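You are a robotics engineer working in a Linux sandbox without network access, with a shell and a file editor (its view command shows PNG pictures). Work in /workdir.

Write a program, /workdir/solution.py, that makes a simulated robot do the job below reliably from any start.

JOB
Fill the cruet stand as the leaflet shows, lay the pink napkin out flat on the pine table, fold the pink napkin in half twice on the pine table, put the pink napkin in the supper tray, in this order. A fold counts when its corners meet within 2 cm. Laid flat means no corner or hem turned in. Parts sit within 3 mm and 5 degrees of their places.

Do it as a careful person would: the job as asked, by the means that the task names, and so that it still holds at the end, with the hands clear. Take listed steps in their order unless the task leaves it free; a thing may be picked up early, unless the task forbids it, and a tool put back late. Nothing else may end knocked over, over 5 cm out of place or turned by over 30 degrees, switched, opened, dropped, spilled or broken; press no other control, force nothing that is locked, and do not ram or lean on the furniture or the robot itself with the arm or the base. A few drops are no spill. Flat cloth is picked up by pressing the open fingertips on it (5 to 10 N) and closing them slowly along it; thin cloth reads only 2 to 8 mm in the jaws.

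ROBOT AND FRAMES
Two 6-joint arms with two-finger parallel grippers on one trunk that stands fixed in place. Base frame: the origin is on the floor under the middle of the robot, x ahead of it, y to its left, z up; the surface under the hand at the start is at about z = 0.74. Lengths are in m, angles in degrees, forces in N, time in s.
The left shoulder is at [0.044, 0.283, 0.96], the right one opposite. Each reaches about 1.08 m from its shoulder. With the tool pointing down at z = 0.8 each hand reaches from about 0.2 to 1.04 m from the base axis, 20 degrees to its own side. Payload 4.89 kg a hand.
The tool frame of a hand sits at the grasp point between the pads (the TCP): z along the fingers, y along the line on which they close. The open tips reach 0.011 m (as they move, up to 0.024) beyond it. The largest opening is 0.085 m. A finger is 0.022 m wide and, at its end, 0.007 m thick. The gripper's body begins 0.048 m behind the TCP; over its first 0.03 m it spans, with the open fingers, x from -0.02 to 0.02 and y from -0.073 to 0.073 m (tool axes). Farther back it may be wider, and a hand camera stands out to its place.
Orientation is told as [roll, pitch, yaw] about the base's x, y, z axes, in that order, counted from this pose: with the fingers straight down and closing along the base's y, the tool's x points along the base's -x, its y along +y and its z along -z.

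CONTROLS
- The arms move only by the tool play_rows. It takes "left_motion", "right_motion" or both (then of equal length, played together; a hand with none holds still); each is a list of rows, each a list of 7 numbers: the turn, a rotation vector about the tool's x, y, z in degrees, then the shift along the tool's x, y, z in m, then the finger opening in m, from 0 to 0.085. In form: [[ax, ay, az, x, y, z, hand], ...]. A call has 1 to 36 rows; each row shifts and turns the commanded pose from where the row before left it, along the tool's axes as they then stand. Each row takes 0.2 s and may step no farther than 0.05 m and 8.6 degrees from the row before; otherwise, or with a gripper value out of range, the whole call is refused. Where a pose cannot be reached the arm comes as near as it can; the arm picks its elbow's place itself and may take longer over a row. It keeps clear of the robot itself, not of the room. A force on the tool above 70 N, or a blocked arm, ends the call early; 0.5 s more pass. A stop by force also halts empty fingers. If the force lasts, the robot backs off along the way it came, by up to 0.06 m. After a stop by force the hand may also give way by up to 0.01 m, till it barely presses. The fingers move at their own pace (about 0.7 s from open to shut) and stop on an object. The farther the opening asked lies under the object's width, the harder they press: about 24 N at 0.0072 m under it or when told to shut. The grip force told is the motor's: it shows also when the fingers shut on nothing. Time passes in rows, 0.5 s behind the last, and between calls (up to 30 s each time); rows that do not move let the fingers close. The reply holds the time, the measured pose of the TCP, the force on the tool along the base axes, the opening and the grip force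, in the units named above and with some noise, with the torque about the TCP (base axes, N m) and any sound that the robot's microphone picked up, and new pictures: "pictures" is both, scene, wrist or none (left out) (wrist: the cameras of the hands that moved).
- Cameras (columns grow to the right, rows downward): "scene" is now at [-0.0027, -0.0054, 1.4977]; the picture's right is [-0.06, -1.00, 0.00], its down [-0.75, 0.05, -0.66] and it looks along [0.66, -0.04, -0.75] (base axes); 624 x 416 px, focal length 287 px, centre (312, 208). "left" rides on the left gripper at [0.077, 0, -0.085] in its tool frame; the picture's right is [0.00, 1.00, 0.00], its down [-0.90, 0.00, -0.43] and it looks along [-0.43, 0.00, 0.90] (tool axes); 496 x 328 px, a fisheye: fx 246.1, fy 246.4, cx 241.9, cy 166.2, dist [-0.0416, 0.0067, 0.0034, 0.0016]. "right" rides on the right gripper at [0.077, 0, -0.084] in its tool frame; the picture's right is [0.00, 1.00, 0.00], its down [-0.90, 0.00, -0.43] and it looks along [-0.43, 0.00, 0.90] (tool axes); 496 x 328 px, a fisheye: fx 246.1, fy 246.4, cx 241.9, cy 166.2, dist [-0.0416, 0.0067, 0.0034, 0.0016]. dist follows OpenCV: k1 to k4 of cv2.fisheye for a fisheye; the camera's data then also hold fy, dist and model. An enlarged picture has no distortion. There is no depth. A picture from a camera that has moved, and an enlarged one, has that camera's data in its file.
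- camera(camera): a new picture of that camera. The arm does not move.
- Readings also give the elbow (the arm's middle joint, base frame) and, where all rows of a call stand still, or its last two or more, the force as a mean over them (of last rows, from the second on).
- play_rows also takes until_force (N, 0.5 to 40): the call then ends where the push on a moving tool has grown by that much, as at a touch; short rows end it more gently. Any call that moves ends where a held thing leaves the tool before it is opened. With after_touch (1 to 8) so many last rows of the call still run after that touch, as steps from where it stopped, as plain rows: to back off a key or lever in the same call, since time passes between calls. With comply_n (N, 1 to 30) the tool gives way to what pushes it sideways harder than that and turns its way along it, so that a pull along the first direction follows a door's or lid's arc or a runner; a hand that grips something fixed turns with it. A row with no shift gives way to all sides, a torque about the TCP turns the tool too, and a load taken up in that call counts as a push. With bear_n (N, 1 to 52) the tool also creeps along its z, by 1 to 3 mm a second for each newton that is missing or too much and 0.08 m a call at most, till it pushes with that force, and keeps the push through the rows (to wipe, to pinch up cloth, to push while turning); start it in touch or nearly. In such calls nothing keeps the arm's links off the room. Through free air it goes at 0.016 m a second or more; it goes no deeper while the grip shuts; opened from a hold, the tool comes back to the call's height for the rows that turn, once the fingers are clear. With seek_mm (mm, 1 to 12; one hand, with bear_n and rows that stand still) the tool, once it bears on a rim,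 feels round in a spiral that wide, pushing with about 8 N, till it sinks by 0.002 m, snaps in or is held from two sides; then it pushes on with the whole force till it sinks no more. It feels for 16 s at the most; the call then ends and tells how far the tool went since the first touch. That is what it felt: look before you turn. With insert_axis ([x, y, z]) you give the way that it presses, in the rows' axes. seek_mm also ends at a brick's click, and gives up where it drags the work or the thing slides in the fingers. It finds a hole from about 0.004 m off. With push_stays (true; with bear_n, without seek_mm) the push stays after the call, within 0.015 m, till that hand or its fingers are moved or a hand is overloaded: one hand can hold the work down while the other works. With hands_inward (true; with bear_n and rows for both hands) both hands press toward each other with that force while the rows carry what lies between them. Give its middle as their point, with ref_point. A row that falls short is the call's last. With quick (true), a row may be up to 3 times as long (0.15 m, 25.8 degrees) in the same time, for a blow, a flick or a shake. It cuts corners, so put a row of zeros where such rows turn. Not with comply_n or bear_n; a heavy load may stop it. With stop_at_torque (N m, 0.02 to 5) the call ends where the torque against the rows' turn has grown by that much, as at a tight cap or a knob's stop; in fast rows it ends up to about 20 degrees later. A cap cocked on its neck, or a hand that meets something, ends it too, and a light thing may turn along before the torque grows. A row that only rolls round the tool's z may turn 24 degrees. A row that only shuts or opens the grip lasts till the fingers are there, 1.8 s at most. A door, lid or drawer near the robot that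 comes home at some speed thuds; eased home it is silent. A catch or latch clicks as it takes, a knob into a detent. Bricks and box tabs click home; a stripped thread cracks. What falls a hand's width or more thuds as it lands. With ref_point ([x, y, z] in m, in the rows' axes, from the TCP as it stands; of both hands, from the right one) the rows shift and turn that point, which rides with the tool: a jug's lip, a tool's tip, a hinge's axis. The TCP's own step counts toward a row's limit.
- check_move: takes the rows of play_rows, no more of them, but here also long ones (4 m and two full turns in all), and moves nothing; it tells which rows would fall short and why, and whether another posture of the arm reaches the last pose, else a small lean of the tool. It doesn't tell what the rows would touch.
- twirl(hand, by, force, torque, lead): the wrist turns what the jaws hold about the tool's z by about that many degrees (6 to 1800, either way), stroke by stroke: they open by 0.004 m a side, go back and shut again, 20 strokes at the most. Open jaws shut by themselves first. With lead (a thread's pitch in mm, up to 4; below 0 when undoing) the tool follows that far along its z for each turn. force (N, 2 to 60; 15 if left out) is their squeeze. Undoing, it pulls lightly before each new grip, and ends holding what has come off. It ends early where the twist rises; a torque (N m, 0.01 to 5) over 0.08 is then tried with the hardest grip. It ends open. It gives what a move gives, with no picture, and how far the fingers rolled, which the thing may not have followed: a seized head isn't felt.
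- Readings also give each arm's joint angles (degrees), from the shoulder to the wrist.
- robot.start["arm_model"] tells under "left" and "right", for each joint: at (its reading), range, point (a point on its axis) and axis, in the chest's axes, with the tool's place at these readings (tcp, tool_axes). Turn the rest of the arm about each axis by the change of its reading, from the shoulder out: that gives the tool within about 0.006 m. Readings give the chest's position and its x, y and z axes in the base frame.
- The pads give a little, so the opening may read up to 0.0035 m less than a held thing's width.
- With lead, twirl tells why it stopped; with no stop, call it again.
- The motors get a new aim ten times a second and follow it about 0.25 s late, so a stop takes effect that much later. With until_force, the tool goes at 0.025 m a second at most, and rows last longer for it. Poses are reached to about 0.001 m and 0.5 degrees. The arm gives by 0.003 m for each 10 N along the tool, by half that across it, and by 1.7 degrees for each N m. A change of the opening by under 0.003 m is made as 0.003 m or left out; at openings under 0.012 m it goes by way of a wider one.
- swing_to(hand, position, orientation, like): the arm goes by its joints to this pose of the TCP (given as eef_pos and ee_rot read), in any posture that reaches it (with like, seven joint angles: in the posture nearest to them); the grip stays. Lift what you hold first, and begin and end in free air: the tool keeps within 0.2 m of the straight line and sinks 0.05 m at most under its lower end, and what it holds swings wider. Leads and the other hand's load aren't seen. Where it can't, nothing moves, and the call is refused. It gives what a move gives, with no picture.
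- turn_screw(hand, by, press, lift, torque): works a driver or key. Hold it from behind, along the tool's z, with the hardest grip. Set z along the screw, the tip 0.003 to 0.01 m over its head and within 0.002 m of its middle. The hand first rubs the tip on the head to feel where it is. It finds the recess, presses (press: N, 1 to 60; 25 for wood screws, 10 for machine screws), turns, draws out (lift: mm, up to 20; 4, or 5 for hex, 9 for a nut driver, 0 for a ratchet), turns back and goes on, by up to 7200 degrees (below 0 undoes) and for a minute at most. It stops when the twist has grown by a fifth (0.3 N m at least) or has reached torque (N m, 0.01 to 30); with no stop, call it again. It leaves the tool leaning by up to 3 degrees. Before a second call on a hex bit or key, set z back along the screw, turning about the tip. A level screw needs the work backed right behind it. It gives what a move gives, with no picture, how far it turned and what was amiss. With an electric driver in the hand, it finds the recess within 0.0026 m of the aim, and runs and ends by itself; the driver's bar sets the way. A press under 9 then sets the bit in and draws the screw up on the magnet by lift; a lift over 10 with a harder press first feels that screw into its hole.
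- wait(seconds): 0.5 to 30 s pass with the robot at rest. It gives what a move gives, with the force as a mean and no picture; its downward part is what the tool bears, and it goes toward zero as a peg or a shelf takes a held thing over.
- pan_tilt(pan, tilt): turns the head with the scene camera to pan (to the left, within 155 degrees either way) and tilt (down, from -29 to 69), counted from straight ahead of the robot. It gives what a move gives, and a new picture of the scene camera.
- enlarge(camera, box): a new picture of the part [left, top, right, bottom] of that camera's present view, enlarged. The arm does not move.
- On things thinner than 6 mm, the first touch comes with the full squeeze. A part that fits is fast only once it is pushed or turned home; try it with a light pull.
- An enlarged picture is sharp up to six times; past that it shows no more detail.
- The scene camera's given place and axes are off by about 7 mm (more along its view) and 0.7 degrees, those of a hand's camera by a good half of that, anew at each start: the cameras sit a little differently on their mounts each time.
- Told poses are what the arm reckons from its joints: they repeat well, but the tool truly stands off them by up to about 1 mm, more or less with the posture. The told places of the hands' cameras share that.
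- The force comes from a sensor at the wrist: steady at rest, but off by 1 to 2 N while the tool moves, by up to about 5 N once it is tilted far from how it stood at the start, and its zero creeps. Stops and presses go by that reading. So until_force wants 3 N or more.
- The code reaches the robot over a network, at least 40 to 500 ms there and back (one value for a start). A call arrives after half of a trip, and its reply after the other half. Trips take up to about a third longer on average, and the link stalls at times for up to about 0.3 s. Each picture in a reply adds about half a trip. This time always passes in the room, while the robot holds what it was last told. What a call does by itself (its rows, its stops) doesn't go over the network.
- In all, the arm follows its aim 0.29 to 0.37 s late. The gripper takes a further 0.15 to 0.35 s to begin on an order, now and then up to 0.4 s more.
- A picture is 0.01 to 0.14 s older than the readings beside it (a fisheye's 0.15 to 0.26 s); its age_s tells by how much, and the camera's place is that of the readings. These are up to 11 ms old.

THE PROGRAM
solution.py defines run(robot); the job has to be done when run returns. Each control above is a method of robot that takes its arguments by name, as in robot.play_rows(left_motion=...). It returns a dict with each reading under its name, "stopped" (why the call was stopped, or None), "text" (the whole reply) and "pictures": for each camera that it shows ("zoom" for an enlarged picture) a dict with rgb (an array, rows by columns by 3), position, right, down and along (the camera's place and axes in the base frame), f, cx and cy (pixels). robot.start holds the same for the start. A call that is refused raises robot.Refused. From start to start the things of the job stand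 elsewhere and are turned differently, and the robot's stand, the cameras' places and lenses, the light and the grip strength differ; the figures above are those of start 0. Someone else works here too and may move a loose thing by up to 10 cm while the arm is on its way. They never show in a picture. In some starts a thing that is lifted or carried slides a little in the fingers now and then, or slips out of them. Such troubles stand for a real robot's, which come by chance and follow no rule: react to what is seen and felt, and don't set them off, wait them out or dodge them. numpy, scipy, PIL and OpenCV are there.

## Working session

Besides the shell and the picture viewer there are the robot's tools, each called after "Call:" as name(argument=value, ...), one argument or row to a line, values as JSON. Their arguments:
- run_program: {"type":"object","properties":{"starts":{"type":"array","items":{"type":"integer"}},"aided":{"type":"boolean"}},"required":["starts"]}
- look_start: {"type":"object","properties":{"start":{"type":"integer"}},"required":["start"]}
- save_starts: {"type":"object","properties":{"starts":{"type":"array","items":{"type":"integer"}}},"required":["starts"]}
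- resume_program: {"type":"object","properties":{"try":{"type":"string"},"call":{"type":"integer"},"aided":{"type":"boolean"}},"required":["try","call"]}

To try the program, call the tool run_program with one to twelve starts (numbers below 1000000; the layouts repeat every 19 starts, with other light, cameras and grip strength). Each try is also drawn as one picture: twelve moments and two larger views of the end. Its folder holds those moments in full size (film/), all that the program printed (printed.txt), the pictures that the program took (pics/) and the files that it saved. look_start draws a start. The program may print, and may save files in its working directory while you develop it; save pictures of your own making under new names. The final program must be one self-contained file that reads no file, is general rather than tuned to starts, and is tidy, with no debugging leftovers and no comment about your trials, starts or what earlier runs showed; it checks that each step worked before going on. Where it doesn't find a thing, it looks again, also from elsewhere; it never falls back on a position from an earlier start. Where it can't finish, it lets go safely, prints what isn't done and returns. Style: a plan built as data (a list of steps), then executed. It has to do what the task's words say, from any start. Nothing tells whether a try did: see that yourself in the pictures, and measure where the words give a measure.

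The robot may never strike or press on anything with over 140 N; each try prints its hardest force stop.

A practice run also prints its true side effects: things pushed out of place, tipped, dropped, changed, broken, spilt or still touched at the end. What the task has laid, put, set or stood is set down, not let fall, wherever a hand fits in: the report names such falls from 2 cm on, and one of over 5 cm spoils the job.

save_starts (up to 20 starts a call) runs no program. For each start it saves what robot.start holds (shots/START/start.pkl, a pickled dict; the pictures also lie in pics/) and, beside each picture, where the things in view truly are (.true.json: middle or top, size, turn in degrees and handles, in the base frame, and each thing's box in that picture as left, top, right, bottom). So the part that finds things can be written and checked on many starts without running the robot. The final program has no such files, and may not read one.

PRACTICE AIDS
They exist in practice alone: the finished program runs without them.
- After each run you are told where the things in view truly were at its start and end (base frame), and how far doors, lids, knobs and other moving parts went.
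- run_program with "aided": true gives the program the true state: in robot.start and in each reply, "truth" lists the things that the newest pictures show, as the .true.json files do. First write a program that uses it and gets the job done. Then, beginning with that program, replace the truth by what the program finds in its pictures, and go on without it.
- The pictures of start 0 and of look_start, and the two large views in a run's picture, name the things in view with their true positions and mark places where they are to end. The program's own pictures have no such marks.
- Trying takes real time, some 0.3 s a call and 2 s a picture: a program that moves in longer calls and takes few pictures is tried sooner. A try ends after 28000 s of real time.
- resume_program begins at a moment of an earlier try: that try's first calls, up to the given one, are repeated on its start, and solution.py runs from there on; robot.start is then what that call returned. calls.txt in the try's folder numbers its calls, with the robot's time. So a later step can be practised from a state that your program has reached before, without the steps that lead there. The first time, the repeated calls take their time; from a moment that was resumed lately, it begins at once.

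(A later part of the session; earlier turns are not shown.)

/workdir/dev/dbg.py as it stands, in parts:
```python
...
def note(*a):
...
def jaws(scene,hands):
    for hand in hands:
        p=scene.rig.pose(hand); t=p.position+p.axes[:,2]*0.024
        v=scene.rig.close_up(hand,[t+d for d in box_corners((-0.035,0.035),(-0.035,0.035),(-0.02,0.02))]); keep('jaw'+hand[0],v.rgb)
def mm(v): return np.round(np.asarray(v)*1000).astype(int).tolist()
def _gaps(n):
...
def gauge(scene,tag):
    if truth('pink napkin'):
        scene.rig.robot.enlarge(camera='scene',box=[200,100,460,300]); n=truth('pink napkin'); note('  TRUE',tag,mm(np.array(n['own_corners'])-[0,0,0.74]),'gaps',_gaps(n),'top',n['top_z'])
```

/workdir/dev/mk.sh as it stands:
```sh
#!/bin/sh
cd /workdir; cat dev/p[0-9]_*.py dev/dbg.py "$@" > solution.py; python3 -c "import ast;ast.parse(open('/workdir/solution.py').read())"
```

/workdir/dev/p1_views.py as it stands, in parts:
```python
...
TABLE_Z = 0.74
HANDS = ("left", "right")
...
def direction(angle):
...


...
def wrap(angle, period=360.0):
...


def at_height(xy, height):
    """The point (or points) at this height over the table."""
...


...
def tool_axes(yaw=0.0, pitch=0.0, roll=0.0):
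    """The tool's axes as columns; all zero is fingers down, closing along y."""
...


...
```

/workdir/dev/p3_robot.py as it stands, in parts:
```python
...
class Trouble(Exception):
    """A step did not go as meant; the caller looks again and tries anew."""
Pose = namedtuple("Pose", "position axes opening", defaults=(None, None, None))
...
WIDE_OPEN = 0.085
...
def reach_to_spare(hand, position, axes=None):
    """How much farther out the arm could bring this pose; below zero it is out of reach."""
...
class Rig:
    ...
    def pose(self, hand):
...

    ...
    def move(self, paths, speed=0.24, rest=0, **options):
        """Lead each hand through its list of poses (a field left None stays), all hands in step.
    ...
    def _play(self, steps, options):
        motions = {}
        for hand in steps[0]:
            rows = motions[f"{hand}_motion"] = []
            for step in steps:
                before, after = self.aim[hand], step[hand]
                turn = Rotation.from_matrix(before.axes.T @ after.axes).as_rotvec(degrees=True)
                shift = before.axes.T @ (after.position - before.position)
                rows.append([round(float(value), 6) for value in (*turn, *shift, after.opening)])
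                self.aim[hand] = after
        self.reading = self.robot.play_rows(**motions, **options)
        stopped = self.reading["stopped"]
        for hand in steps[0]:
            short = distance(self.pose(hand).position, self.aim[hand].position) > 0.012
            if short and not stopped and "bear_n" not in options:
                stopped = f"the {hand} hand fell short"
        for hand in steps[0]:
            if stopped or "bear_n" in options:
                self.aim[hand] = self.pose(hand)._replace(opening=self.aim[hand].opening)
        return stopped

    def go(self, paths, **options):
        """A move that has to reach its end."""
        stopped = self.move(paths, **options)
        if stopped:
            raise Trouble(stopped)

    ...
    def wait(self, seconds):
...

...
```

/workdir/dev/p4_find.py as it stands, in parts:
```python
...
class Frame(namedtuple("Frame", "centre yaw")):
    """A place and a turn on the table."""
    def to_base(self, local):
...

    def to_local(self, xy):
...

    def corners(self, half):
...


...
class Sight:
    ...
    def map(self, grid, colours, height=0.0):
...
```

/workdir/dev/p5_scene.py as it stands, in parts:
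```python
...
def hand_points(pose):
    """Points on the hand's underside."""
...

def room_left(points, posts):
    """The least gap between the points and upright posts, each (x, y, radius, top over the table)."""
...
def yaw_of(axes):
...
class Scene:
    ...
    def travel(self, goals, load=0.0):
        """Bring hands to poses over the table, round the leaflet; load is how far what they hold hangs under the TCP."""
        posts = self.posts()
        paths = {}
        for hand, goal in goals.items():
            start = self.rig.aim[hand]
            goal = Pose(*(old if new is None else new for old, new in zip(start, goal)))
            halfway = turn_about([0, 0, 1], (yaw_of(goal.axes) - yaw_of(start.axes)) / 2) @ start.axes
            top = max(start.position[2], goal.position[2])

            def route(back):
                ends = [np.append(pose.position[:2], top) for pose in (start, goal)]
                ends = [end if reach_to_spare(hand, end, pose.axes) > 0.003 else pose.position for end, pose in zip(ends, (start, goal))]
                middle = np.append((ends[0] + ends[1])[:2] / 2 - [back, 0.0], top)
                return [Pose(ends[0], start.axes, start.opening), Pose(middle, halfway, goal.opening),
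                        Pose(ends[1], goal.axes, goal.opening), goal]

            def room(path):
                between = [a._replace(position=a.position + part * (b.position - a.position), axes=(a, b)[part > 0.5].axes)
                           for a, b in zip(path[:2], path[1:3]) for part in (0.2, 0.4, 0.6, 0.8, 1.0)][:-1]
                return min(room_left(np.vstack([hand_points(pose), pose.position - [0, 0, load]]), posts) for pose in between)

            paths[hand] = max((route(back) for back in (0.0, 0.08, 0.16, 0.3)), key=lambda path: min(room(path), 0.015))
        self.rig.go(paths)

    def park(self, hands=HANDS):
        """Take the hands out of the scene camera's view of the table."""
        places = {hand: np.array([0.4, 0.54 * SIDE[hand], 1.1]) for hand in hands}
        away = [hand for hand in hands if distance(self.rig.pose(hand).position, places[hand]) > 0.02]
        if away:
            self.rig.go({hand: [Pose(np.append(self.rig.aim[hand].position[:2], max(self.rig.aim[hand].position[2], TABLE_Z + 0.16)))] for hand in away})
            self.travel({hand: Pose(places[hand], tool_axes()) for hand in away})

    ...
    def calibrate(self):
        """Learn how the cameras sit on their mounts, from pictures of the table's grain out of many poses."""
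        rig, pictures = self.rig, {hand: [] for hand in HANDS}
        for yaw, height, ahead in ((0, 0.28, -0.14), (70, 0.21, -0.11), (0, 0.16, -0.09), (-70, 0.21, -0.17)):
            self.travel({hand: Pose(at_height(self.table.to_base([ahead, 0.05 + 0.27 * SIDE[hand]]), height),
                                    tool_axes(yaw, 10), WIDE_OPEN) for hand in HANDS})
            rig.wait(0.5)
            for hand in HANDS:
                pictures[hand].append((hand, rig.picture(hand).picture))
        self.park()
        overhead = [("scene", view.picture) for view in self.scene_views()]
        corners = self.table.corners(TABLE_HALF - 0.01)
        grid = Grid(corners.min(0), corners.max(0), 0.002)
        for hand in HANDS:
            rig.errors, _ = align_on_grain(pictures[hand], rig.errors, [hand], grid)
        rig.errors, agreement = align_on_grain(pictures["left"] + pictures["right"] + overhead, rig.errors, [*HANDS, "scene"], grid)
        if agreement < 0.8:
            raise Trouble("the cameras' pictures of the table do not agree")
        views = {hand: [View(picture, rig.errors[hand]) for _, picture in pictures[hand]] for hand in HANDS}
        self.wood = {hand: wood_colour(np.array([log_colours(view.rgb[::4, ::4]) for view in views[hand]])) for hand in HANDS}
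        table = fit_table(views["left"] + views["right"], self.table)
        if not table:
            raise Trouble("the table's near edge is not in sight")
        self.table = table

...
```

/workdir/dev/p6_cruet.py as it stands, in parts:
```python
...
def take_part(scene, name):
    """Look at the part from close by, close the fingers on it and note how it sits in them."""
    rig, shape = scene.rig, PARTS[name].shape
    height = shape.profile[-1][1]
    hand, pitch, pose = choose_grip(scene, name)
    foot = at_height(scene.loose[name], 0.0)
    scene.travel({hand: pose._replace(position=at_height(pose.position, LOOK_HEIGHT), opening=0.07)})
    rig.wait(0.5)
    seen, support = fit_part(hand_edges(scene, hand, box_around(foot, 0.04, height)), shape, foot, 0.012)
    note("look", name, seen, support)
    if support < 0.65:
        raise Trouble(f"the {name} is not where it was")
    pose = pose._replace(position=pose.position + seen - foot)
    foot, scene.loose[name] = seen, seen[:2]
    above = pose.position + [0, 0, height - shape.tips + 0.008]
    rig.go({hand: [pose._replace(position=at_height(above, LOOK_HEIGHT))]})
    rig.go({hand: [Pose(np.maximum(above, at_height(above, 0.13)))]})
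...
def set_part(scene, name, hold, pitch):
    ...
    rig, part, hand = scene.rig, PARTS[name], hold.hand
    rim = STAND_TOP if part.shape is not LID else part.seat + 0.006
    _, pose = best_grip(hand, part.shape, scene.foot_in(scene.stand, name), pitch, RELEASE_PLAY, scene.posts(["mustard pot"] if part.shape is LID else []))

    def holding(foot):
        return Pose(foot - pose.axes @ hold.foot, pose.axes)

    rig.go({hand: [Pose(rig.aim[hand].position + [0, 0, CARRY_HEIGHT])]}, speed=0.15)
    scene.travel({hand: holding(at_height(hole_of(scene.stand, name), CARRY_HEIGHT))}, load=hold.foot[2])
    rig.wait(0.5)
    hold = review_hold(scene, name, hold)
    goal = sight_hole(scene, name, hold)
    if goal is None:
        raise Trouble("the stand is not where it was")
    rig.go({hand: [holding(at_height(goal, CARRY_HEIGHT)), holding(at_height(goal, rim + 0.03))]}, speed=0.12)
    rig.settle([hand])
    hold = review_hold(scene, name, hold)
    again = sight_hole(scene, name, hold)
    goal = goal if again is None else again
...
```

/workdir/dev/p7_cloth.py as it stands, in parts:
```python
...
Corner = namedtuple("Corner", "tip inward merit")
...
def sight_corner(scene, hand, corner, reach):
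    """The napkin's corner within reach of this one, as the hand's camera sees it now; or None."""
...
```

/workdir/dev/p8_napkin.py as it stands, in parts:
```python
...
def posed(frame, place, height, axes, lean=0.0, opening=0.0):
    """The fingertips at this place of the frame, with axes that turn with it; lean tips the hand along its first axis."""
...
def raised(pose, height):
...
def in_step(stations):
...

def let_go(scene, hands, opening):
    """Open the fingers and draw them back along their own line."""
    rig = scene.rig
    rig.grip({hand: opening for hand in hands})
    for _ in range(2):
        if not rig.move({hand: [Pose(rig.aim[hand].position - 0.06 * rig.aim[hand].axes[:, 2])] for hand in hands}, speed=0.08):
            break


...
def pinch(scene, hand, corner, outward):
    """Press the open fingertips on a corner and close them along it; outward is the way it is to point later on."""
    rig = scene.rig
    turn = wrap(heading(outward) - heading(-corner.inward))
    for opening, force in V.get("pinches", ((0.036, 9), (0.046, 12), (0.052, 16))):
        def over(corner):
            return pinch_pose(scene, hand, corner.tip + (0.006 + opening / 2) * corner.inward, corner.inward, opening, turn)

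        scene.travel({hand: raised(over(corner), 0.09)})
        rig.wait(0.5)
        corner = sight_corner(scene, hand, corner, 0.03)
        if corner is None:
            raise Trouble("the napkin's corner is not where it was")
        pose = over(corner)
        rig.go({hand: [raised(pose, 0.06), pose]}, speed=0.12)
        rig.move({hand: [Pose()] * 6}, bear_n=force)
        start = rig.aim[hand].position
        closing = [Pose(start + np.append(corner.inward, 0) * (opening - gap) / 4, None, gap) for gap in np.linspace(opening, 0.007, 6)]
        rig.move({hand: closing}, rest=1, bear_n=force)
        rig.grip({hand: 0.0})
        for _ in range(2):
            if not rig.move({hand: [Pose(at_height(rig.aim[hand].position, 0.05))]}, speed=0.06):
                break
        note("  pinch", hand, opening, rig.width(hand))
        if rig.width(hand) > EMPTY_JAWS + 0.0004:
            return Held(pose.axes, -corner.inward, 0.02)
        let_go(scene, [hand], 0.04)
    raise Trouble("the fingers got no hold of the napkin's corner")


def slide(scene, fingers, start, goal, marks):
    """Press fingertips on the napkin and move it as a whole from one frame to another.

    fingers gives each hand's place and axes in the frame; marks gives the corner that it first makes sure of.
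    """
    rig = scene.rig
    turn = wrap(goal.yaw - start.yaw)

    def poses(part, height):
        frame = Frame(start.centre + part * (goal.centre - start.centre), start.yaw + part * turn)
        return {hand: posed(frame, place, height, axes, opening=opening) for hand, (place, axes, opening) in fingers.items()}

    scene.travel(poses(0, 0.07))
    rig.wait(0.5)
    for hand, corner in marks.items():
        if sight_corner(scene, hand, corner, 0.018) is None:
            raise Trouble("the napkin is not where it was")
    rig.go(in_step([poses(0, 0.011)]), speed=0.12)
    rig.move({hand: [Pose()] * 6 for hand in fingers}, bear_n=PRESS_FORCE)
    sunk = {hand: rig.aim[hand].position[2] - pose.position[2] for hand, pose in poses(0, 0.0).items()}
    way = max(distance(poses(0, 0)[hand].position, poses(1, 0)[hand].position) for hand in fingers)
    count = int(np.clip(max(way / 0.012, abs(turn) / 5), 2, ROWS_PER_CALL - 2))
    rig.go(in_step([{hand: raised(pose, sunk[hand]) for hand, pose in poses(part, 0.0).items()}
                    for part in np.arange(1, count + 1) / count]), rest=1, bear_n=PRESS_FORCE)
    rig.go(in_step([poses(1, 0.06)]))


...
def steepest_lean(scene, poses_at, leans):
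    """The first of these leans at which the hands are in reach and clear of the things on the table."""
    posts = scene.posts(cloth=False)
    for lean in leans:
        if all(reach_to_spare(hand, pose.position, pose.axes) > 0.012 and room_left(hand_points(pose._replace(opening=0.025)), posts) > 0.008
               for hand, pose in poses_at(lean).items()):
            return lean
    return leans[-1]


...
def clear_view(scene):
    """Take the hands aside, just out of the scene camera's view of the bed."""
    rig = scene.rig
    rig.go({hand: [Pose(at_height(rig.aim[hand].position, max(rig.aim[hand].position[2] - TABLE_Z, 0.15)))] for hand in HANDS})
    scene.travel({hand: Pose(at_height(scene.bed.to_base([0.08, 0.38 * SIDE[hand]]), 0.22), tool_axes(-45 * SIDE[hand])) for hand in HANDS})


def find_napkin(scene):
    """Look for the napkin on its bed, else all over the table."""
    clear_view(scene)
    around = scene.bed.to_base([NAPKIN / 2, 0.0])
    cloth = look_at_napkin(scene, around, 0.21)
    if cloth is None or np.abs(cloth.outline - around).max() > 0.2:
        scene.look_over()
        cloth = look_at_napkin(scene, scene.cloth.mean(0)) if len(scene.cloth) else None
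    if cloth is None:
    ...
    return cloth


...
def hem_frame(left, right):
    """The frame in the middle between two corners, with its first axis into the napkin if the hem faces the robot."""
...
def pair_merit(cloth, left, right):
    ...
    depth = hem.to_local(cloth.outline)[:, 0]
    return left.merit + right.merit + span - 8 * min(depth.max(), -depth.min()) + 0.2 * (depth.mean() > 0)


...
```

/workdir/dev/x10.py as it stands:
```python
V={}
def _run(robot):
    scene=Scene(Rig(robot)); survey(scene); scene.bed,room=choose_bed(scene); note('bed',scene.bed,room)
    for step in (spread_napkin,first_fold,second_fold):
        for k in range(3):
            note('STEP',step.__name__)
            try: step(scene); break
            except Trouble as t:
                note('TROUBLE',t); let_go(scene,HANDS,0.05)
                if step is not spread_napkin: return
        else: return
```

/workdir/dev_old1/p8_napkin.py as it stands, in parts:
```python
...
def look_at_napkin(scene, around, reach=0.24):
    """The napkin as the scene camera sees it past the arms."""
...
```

View /workdir/tmp/m.png

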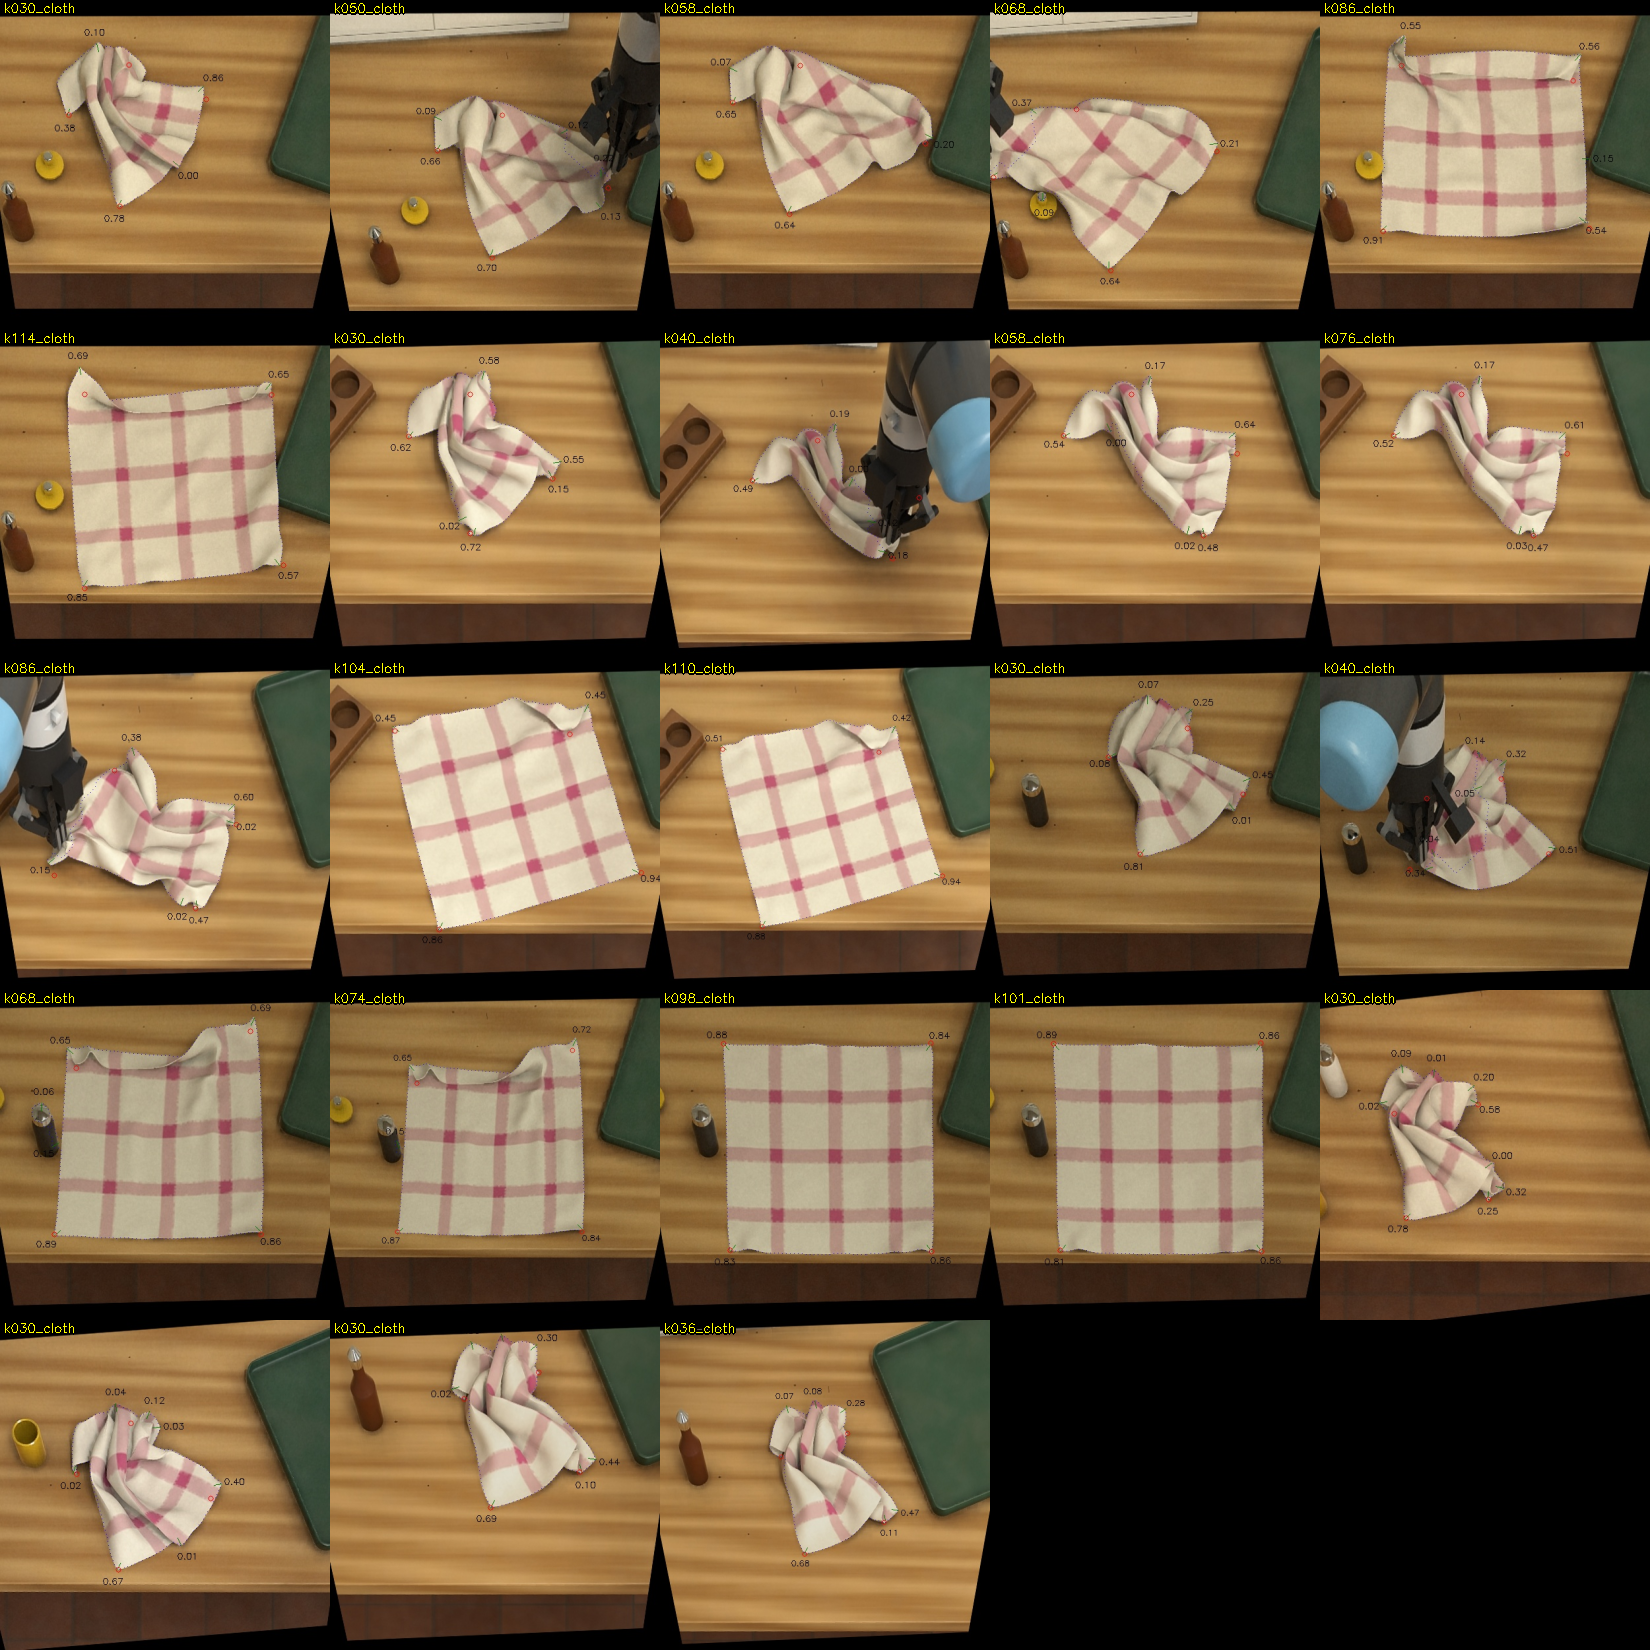

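```bash
cd /workdir && python3 - <<'E'
import re
s=open('dev/p5_scene.py').read()
s=s.replace("""        self.rig.go(paths)

    def park""","""        self.rig.go(paths, rest=2)
        self.rig.take_bearings(goals)

    def park""")
s=s.replace("""                                    tool_axes(yaw, 10), WIDE_OPEN) for hand in HANDS})
            rig.wait(0.5)
""","""                                    tool_axes(yaw, 10), WIDE_OPEN) for hand in HANDS})
""")
open('dev/p5_scene.py','w').write(s)
s=open('dev/p3_robot.py').read()
s=s.replace("""        for hand in steps[0]:
            if stopped or "bear_n" in options:
                self.aim[hand] = self.pose(hand)._replace(opening=self.aim[hand].opening)
        return stopped
""","""        if stopped or "bear_n" in options:
            self.take_bearings(steps[0])
        return stopped

    def take_bearings(self, hands):
        \"\"\"Reckon the next moves from where these hands are measured to be.\"\"\"
        for hand in hands:
            self.aim[hand] = self.pose(hand)._replace(opening=self.aim[hand].opening)
""")
s=s.replace("""        for hand in hands:
            self.aim[hand] = self.pose(hand)._replace(opening=goals[hand].opening)
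        self.go(""","""        self.take_bearings(hands)
        self.go(""")
open('dev/p3_robot.py','w').write(s)
s=open('dev/p6_cruet.py').read()
s=s.replace("opening=0.07)})\n    rig.wait(0.5)\n","opening=0.07)})\n").replace("load=hold.foot[2])\n    rig.wait(0.5)\n","load=hold.foot[2])\n")
open('dev/p6_cruet.py','w').write(s)

s=open('dev/p8_napkin.py').read()
s=s.replace('''    for _ in range(2):
        if not rig.move({hand: [Pose(rig.aim[hand].position - 0.06 * rig.aim[hand].axes[:, 2])] for hand in hands}, speed=0.08):
            break
''','''    paths = {hand: [drawn_back(rig.aim[hand])] for hand in hands}
    if rig.move(paths, speed=0.06):
        rig.move(paths, speed=0.06)
''')
s=s.replace('''def let_go(scene''','''def drawn_back(pose):
    return pose._replace(position=pose.position - 0.034 * pose.axes[:, 2])


def let_go(scene''')
s=s.replace('''        if all(reach_to_spare(hand, pose.position, pose.axes) > 0.012 and room_left(hand_points(pose._replace(opening=0.025)), posts) > 0.008
''','''        if all(reach_to_spare(hand, drawn_back(pose).position, pose.axes) > 0.01
               and room_left(hand_points(pose._replace(opening=0.025)), posts) > 0.008
''')
s=s.replace('''    rig.go({hand: [Pose(at_height(rig.aim[hand].position, max(rig.aim[hand].position[2] - TABLE_Z, 0.15)))] for hand in HANDS})
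''','''    scene.lift_hands(HANDS)
''')
s=s.replace("        scene.travel({hand: raised(over(corner), 0.09)})\n        rig.wait(0.5)\n","        scene.travel({hand: raised(over(corner), 0.09)})\n")
s=s.replace("V.get(\"pinches\", ((0.036, 9), (0.046, 12), (0.052, 16)))","((0.04, 10), (0.046, 13), (0.052, 16))")
old=s[s.index('def slide('):s.index('    rig.go(in_step([poses(0, 0.011)])')]
s=s.replace(old,'''def slide(scene, fingers, start, goal, marks):
    """Press fingertips on the napkin and move it as a whole from one frame to another.

    fingers gives each hand's place, axes and opening in the frame; marks gives the corner by which it first takes aim.
    """
    rig = scene.rig

    def poses(part, height):
        frame = Frame(start.centre + part * (goal.centre - start.centre), start.yaw + part * wrap(goal.yaw - start.yaw))
        return {hand: posed(frame, place, height, axes, opening=opening) for hand, (place, axes, opening) in fingers.items()}

    scene.travel(poses(0, 0.07))
    seen = {hand: sight_corner(scene, hand, corner, 0.02) for hand, corner in marks.items()}
    if None in seen.values():
        raise Trouble("the napkin is not where it was")
    expected, found = (hem_frame(*corners.values()) for corners in (marks, seen))
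    start = Frame(found.to_base(expected.to_local(start.centre)), start.yaw + found.yaw - expected.yaw)
''')
s=s.replace("abs(turn) / 5), 2, ROWS","abs(wrap(goal.yaw - start.yaw)) / 5), 2, ROWS")
s=s.replace("    return left.merit + right.merit + span - 8 * min(depth.max(), -depth.min()) + 0.2 * (depth.mean() > 0)",
"    facing_robot = direction(hem.yaw)[0] * np.sign(depth.mean())\n    return left.merit + right.merit + span - 8 * min(depth.max(), -depth.min()) + 0.4 * facing_robot + 0.6 * abs(facing_robot)")
s=s.replace("if cloth is None or np.abs(cloth.outline - around).max() > 0.2:","if cloth is None or np.abs(cloth.outline - around).max() > 0.23:").replace("look_at_napkin(scene, around, 0.21)","look_at_napkin(scene, around, 0.24)")
open('dev/p8_napkin.py','w').write(s)
s=open('dev/p5_scene.py').read()
s=s.replace('''            self.rig.go({hand: [Pose(np.append(self.rig.aim[hand].position[:2], max(self.rig.aim[hand].position[2], TABLE_Z + 0.16)))] for hand in away})
''','''            self.lift_hands(away)
''')
s=s.replace('''    def park(self''','''    def lift_hands(self, hands):
        """Raise the hands over all that stands on the table but the leaflet, and turn the fingers straight down."""
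        aims = {hand: self.rig.aim[hand] for hand in hands}
        self.rig.move({hand: [Pose(at_height(aim.position, max(aim.position[2] - TABLE_Z, 0.16)), tool_axes(yaw_of(aim.axes)))]
                       for hand, aim in aims.items()})

    def park(self''')
open('dev/p5_scene.py','w').write(s)
s=open('dev/dbg.py').read()
s=s.replace("note('  TRUE',tag,mm(np.array(n['own_corners'])-[0,0,0.74]),'gaps',_gaps(n),'top',n['top_z'])","note('  TRUE',tag,mm(np.array(n['own_corners'])-[0,0,0.74]),'gaps',_gaps(n),'top',n['top_z'],'tips',[mm(p.position+p.axes[:,2]*0.0245-[0,0,0.74]) for p in map(scene.rig.pose,HANDS)])")
open('dev/dbg.py','w').write(s)
E
sh dev/mk.sh dev/x10.py
```

```text
(no output)
```

Call:
run_program(
  starts=[2,6,18,14,5,8],
  aided=true,
)

```text
start 2: the program ran to its end; ended at 240 s after 124 calls; force stops 0; side effects: none; picture: runs/040_start2/film.png
truly, at the start (base frame, m): cruet stand middle [0.713, 0.416, 0.779], turned 89.0 degrees; salt pot middle [0.601, 0.253, 0.773], turned -48.0 degrees; pepper pot middle [0.54, 0.557, 0.773], turned -32.0 degrees; vinegar bottle middle [0.464, 0.532, 0.789], turned -45.0 degrees; oil bottle middle [0.411, 0.429, 0.789], turned -55.0 degrees; mustard pot middle [0.421, 0.288, 0.761], turned 2.0 degrees; mustard lid middle [0.605, 0.428, 0.753], turned -136.0 degrees; pink napkin middle [0.521, 0.106, 0.76], its own corners [[0.561, 0.167, 0.741], [0.575, 0.04, 0.743], [0.431, 0.024, 0.741], [0.403, 0.149, 0.741]], 25% lying open; pine table top [0.7, 0.08, 0.74], turned -90.0 degrees; supper tray top [0.681, -0.297, 0.744], turned -73.0 degrees; supper tray middle [0.681, -0.297, 0.749], turned -73.0 degrees
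truly, at the end (base frame, m): cruet stand middle [0.713, 0.416, 0.779], turned 89.0 degrees; salt pot middle [0.601, 0.253, 0.773], turned -48.0 degrees; pepper pot middle [0.54, 0.557, 0.773], turned -32.0 degrees; vinegar bottle middle [0.464, 0.532, 0.789], turned -45.0 degrees; oil bottle middle [0.411, 0.429, 0.789], turned -55.0 degrees; mustard pot middle [0.421, 0.288, 0.761], turned 2.0 degrees; mustard lid middle [0.605, 0.428, 0.753], turned -136.0 degrees; pink napkin middle [0.511, 0.036, 0.745], its own corners [[0.584, 0.122, 0.741], [0.587, 0.111, 0.741], [0.59, 0.095, 0.744], [0.586, 0.098, 0.744]], 27% lying open; pine table top [0.7, 0.08, 0.74], turned -90.0 degrees; supper tray top [0.681, -0.297, 0.744], turned -73.0 degrees; supper tray middle [0.681, -0.297, 0.749], turned -73.0 degrees

start 6: the program ran to its end; ended at 820 s after 482 calls; force stops 0; side effects: none; picture: runs/040_start6/film.png
truly, at the start (base frame, m): cruet stand middle [0.635, 0.605, 0.779], turned -177.0 degrees; salt pot middle [0.622, 0.341, 0.773], turned 23.0 degrees; pepper pot middle [0.533, 0.337, 0.773], turned -124.0 degrees; vinegar bottle middle [0.748, 0.352, 0.789], turned -137.0 degrees; oil bottle middle [0.49, 0.405, 0.789], turned -150.0 degrees; mustard pot middle [0.595, 0.198, 0.761], turned -23.0 degrees; mustard lid middle [0.804, 0.514, 0.753], turned 21.0 degrees; pink napkin middle [0.563, 0.046, 0.757], its own corners [[0.566, 0.133, 0.741], [0.643, 0.051, 0.741], [0.529, -0.07, 0.741], [0.421, 0.07, 0.741]], 31% lying open; pine table top [0.75, 0.08, 0.74], turned -90.0 degrees; supper tray top [0.627, -0.288, 0.744], turned -67.0 degrees; supper tray middle [0.627, -0.288, 0.749], turned -67.0 degrees
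truly, at the end (base frame, m): salt pot middle [0.622, 0.341, 0.773], turned 23.0 degrees; pepper pot middle [0.533, 0.337, 0.773], turned -124.0 degrees; vinegar bottle middle [0.748, 0.352, 0.789], turned -137.0 degrees; oil bottle middle [0.49, 0.405, 0.789], turned -150.0 degrees; mustard pot middle [0.595, 0.198, 0.761], turned -23.0 degrees; pink napkin middle [0.565, -0.01, 0.742], its own corners [[0.716, 0.155, 0.741], [0.725, -0.144, 0.761], [0.417, -0.176, 0.741], [0.403, 0.136, 0.744]], 97% lying open; pine table top [0.75, 0.08, 0.74], turned -90.0 degrees; supper tray top [0.63, -0.282, 0.744], turned -66.0 degrees; supper tray middle [0.63, -0.282, 0.749], turned -66.0 degrees; cruet leaflet middle [0.997, 0.334, 0.873], turned -90.0 degrees

start 18: the program ran to its end; ended at 490 s after 264 calls; force stops 0; side effects: none; picture: runs/040_start18/film.png
truly, at the start (base frame, m): cruet stand middle [0.808, 0.457, 0.779], turned 102.0 degrees; salt pot middle [0.701, 0.538, 0.773], turned -94.0 degrees; pepper pot middle [0.917, 0.312, 0.773], turned 61.0 degrees; vinegar bottle middle [0.749, 0.208, 0.789], turned 133.0 degrees; oil bottle middle [0.544, 0.444, 0.789], turned 173.0 degrees; mustard pot middle [0.62, 0.491, 0.761], turned 141.0 degrees; mustard lid middle [0.659, 0.393, 0.753], turned 117.0 degrees; pink napkin middle [0.75, -0.007, 0.758], its own corners [[0.78, 0.066, 0.741], [0.82, -0.047, 0.741], [0.669, -0.109, 0.741], [0.615, 0.026, 0.742]], 29% lying open; pine table top [0.85, 0.03, 0.74], turned -90.0 degrees; supper tray top [0.854, -0.25, 0.744], turned -67.0 degrees
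truly, at the end (base frame, m): cruet stand middle [0.808, 0.457, 0.779], turned 102.0 degrees; salt pot middle [0.701, 0.538, 0.773], turned -94.0 degrees; pepper pot middle [0.917, 0.312, 0.773], turned 61.0 degrees; vinegar bottle middle [0.749, 0.208, 0.789], turned 133.0 degrees; oil bottle middle [0.544, 0.444, 0.789], turned 173.0 degrees; mustard pot middle [0.62, 0.491, 0.761], turned 141.0 degrees; mustard lid middle [0.659, 0.393, 0.753], turned 117.0 degrees; pink napkin middle [0.666, 0.031, 0.743], its own corners [[0.738, 0.108, 0.745], [0.742, 0.104, 0.741], [0.743, 0.106, 0.743], [0.743, 0.101, 0.746]], 26% lying open; pine table top [0.85, 0.03, 0.74], turned -90.0 degrees; supper tray top [0.854, -0.25, 0.744], turned -67.0 degrees; supper tray middle [0.854, -0.25, 0.749], turned -67.0 degrees

start 14: the program ran to its end; ended at 596 s after 310 calls; force stops 0; side effects: none; picture: runs/040_start14/film.png
truly, at the start (base frame, m): cruet stand middle [0.832, 0.41, 0.779], turned -97.0 degrees; salt pot middle [0.576, 0.492, 0.773], turned 70.0 degrees; pepper pot middle [0.611, 0.146, 0.773], turned 166.0 degrees; vinegar bottle middle [0.679, 0.576, 0.789], turned -28.0 degrees; oil bottle middle [0.641, 0.448, 0.789], turned -58.0 degrees; mustard pot middle [0.675, 0.352, 0.761], turned -14.0 degrees; mustard lid middle [0.679, 0.232, 0.753], turned 19.0 degrees; pink napkin middle [0.682, -0.047, 0.756], its own corners [[0.701, 0.04, 0.741], [0.745, -0.08, 0.741], [0.645, -0.164, 0.741], [0.554, -0.008, 0.741]], 28% lying open; pine table top [0.8, 0.03, 0.74], turned -90.0 degrees; supper tray top [0.741, -0.358, 0.744], turned -108.0 degrees; supper tray middle [0.741, -0.358, 0.749], turned -108.0 degrees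; cruet leaflet middle [1.014, 0.192, 0.873], turned -86.0 degrees
truly, at the end (base frame, m): cruet stand middle [0.832, 0.41, 0.779], turned -97.0 degrees; salt pot middle [0.576, 0.492, 0.773], turned 70.0 degrees; pepper pot middle [0.611, 0.146, 0.773], turned 167.0 degrees; vinegar bottle middle [0.679, 0.576, 0.789], turned -28.0 degrees; oil bottle middle [0.641, 0.448, 0.789], turned -58.0 degrees; mustard pot middle [0.675, 0.352, 0.761], turned -14.0 degrees; mustard lid middle [0.679, 0.232, 0.753], turned 19.0 degrees; pink napkin middle [0.609, -0.044, 0.745], its own corners [[0.685, -0.118, 0.741], [0.677, -0.118, 0.751], [0.684, -0.118, 0.742], [0.681, -0.119, 0.741]], 26% lying open; pine table top [0.8, 0.03, 0.74], turned -90.0 degrees; supper tray top [0.741, -0.358, 0.744], turned -108.0 degrees; supper tray middle [0.741, -0.358, 0.749], turned -108.0 degrees

start 5: the program ran to its end; ended at 337 s after 155 calls; force stops 0; side effects: none; picture: runs/040_start5/film.png
truly, at the start (base frame, m): cruet stand middle [0.718, 0.204, 0.779], turned -103.0 degrees; salt pot middle [0.527, 0.038, 0.773], turned -116.0 degrees; pepper pot middle [0.402, 0.215, 0.773], turned -14.0 degrees; vinegar bottle middle [0.544, 0.417, 0.789], turned 176.0 degrees; oil bottle middle [0.737, 0.413, 0.789], turned -83.0 degrees; mustard pot middle [0.599, 0.203, 0.761], turned -162.0 degrees; mustard lid middle [0.48, 0.256, 0.753], turned 9.0 degrees; pink napkin middle [0.533, -0.117, 0.757], its own corners [[0.555, -0.04, 0.741], [0.612, -0.12, 0.741], [0.481, -0.241, 0.741], [0.393, -0.103, 0.741]], 28% lying open; pine table top [0.7, -0.07, 0.74], turned -90.0 degrees; supper tray top [0.573, -0.448, 0.744], turned -95.0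 degrees; supper tray middle [0.573, -0.448, 0.749], turned -95.0 degrees
truly, at the end (base frame, m): cruet stand middle [0.718, 0.204, 0.779], turned -103.0 degrees; salt pot middle [0.527, 0.038, 0.773], turned -116.0 degrees; pepper pot middle [0.402, 0.215, 0.773], turned -14.0 degrees; oil bottle middle [0.737, 0.413, 0.789], turned -83.0 degrees; mustard pot middle [0.599, 0.203, 0.761], turned -162.0 degrees; mustard lid middle [0.48, 0.256, 0.753], turned 9.0 degrees; pink napkin middle [0.479, -0.153, 0.742], its own corners [[0.331, 0.005, 0.734], [0.331, -0.304, 0.736], [0.542, -0.299, 0.744], [0.578, -0.01, 0.748]], 82% lying open; pine table top [0.7, -0.07, 0.74], turned -90.0 degrees; supper tray top [0.573, -0.448, 0.744], turned -95.0 degrees; supper tray middle [0.573, -0.448, 0.749], turned -95.0 degrees

start 8: the program ran to its end; ended at 777 s after 464 calls; force stops 0; side effects: none; picture: runs/040_start8/film.png
truly, at the start (base frame, m): cruet stand middle [0.857, 0.245, 0.779], turned 88.0 degrees; salt pot middle [0.755, 0.301, 0.773], turned -58.0 degrees; pepper pot middle [0.673, 0.173, 0.773], turned 31.0 degrees; vinegar bottle middle [0.612, 0.318, 0.789], turned -97.0 degrees; oil bottle middle [0.652, 0.05, 0.789], turned 93.0 degrees; mustard pot middle [0.534, 0.359, 0.761], turned 156.0 degrees; mustard lid middle [0.884, 0.067, 0.753], turned 44.0 degrees; pink napkin middle [0.667, -0.105, 0.76], its own corners [[0.669, -0.018, 0.741], [0.739, -0.109, 0.741], [0.617, -0.198, 0.741], [0.544, -0.1, 0.741]], 24% lying open; pine table top [0.8, -0.07, 0.74], turned -90.0 degrees; supper tray top [0.732, -0.38, 0.744], turned -107.0 degrees; supper tray middle [0.732, -0.38, 0.749], turned -107.0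 degrees
truly, at the end (base frame, m): cruet stand middle [0.857, 0.245, 0.779], turned 88.0 degrees; pepper pot middle [0.673, 0.174, 0.773], turned 31.0 degrees; vinegar bottle middle [0.612, 0.318, 0.789], turned -97.0 degrees; oil bottle middle [0.778, 0.046, 0.758], turned 86.0 degrees; mustard pot middle [0.534, 0.359, 0.761], turned 156.0 degrees; mustard lid middle [0.884, 0.067, 0.753], turned 44.0 degrees; pink napkin middle [0.606, 0.025, 0.742], its own corners [[0.767, 0.125, 0.741], [0.768, -0.122, 0.746], [0.451, -0.129, 0.741], [0.451, 0.123, 0.741]], 86% lying open; pine table top [0.8, -0.07, 0.74], turned -90.0 degrees; cruet leaflet middle [1.036, 0.021, 0.873], turned -90.0 degrees; supper tray middle [0.732, -0.38, 0.749], turned -107.0 degrees
```

```bash
cd /workdir; cat > dev/lg.sh <<'E'
#!/bin/sh
# usage: lg.sh run start [grep-v pattern]
grep -v "held\|cwd\|  stop stopped in row .* the force on the tool changed${3:+\|$3}" /workdir/runs/$1_start$2/log.txt | sed 's/Corner(tip=array//g; s/inward=array//g; s/merit=//g; s/np.float64//g; s/\([0-9]\.[0-9][0-9][0-9]\)[0-9]*/\1/g; s/, /,/g; s/ sim[0-9]*\]/]/' | cut -c1-${W:-200}
E
chmod +x dev/lg.sh; for s in 2 18 14; do echo == $s; dev/lg.sh 040 $s "corner seen\|pair\|pinch\|taut" | grep -A30 "STEP first_fold"; done
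```

```text
== 2
[75 404s] STEP first_fold
[78 408s] CLOTH area 1.093 open 0.98 top 0.748 [[660,180,1],[667,-132,1],[350,-141,1],[348,163,5]] gaps [312,446,312,317,435,304]
[86 440s]   TRUE slid [[642,186,1],[648,-124,1],[335,-133,-11],[330,170,-9]] gaps [310,443,313,313,433,303] top 0.746 tips [[363,141,57],[362,-100,57]]
[91 465s]   TRUE scooped [[641,187,1],[648,-124,1],[340,-131,23],[341,168,25]] gaps [311,438,302,309,424,299] top 0.765 tips [[352,154,6],[350,-114,6]]
[95 504s]   lean 45
[96 505s]   TRUE landed [[609,189,1],[605,-121,1],[586,-117,28],[581,182,30]] gaps [310,308,41,33,305,299] top 0.77 tips [[566,169,15],[572,-99,15]]
[98 521s] STEP second_fold
[101 529s] CLOTH area 0.541 open 0.51 top 0.757 [[609,189,1],[605,-121,1],[589,-124,6],[587,185,2]] gaps [310,314,22,17,307,309]
[101 529s]   strip [0.325 0.155 0.310 0.153] 0.006
[109 582s]   TRUE turned [[332,111,-7],[639,100,1],[641,84,6],[333,88,-3]] gaps [307,310,23,17,306,308] top 0.756 tips [[368,21,57],[601,20,57]]
[115 621s]   TRUE scooped [[331,107,20],[639,100,1],[640,85,6],[340,86,28]] gaps [309,310,24,16,301,301] top 0.769 tips [[352,51,7],[448,-360,192]]
[118 666s]   lean 45
[119 668s]   TRUE landed [[577,121,32],[587,111,1],[590,95,6],[578,98,31]] gaps [34,39,23,17,34,28] top 0.78 tips [[560,64,15],[448,-360,192]]
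[124 689s] CLOTH area 0.287 open 0.27 top 0.768 [[584,122,1],[587,111,1],[590,95,4],[586,98,4]] gaps [11,28,24,17,13,5]
[124 689s]   quarter [0.155 0.162 0.169 0.149] 0.007
[124 689s] END
== 18
[215 1137s] STEP first_fold
[218 1141s] CLOTH area 1.102 open 1 top 0.747 [[813,181,1],[819,-132,1],[500,-142,1],[499,170,1]] gaps [313,450,314,319,440,312]
[226 1160s]   TRUE slid [[794,185,1],[797,-127,1],[485,-136,-13],[483,177,-11]] gaps [312,446,311,312,437,313] top 0.745 tips [[513,144,57],[513,-103,56]]
[231 1179s]   TRUE scooped [[789,185,1],[791,-127,1],[490,-129,29],[488,169,30]] gaps [312,434,303,302,425,298] top 0.77 tips [[502,157,6],[502,-117,7]]
[235 1207s]   lean 20
[236 1208s]   TRUE landed [[744,186,1],[741,-126,1],[724,-120,42],[721,178,42]] gaps [312,309,48,45,307,298] top 0.782 tips [[712,166,17],[715,-108,17]]
[238 1216s] STEP second_fold
[241 1222s] CLOTH area 0.563 open 0.52 top 0.749 [[744,186,1],[741,-126,1],[743,-126,7],[740,183,5]] gaps [312,312,6,6,309,309]
[241 1222s]   strip [0.318 0.162  0.311 0.156] 0.005
[249 1263s]   TRUE turned [[481,101,-7],[791,93,1],[791,95,7],[481,96,5]] gaps [310,310,13,6,310,310] top 0.747 tips [[518,20,56],[749,21,55]]
[255 1288s]   TRUE scooped [[482,99,23],[789,94,1],[789,96,7],[492,94,32]] gaps [308,307,14,6,299,298] top 0.773 tips [[502,54,6],[602,-360,191]]
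[258 1319s]   lean 30
[259 1320s]   TRUE landed [[725,107,35],[742,104,1],[743,105,9],[732,100,29]] gaps [38,32,12,8,30,23] top 0.778 tips [[709,61,15],[602,-360,191]]
[264 1337s] CLOTH area 0.283 open 0.26 top 0.759 [[738,108,5],[742,104,1],[743,106,3],[743,101,6]] gaps [7,6,9,3,6,6]
[264 1337s]   quarter [0.158 0.169 0.147 0.154] 0.011
[264 1337s] END
== 14
[261 1383s] STEP first_fold
[264 1391s] CLOTH area 1.111 open 0.99 top 0.746 [[764,124,1],[762,-188,1],[447,-191,0],[447,121,4]] gaps [312,447,317,315,441,312]
[272 1417s]   TRUE slid [[743,127,1],[742,-185,1],[449,-186,-16],[430,124,-12]] gaps [312,430,313,293,439,311] top 0.745 tips [[462,95,56],[461,-154,56]]
[277 1444s]   TRUE scooped [[737,130,1],[738,-183,1],[452,-184,5],[435,113,34]] gaps [313,424,304,286,425,299] top 0.774 tips [[451,109,7],[451,-169,6]]
[281 1481s]   lean 45
[282 1483s]   TRUE landed [[694,127,1],[687,-183,1],[662,-182,17],[688,114,39]] gaps [310,311,41,30,299,298] top 0.779 tips [[665,111,16],[662,-166,16]]
[284 1496s] STEP second_fold
[287 1504s] CLOTH area 0.566 open 0.5 top 0.757 [[694,127,1],[687,-183,1],[660,-183,15],[695,122,1]] gaps [310,312,5,30,305,307]
[287 1504s]   strip [0.319 0.154 0.310 0.155 ] 0.012
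[295 1562s]   TRUE turned [[739,-107,1],[430,-110,-6],[428,-82,15],[735,-108,1]] gaps [309,312,4,35,305,308] top 0.759 tips [[697,-30,55],[467,-30,57]]
[301 1593s]   TRUE scooped [[739,-107,1],[430,-106,17],[448,-78,32],[735,-108,1]] gaps [309,294,4,37,305,290] top 0.772 tips [[547,350,190],[451,-62,7]]
[304 1639s]   lean 45
[305 1641s]   TRUE landed [[685,-118,1],[662,-116,42],[684,-115,19],[681,-119,2]] gaps [47,18,4,32,44,18] top 0.782 tips [[548,349,190],[659,-73,15]]
[310 1665s] CLOTH area 0.279 open 0.26 top 0.772 [[685,-118,1],[677,-118,11],[684,-118,2],[681,-119,1]] gaps [13,1,4,11,11,3]
[310 1665s]   quarter [0.159 0.155 0.157 0.152] 0.005
[310 1665s] END
```

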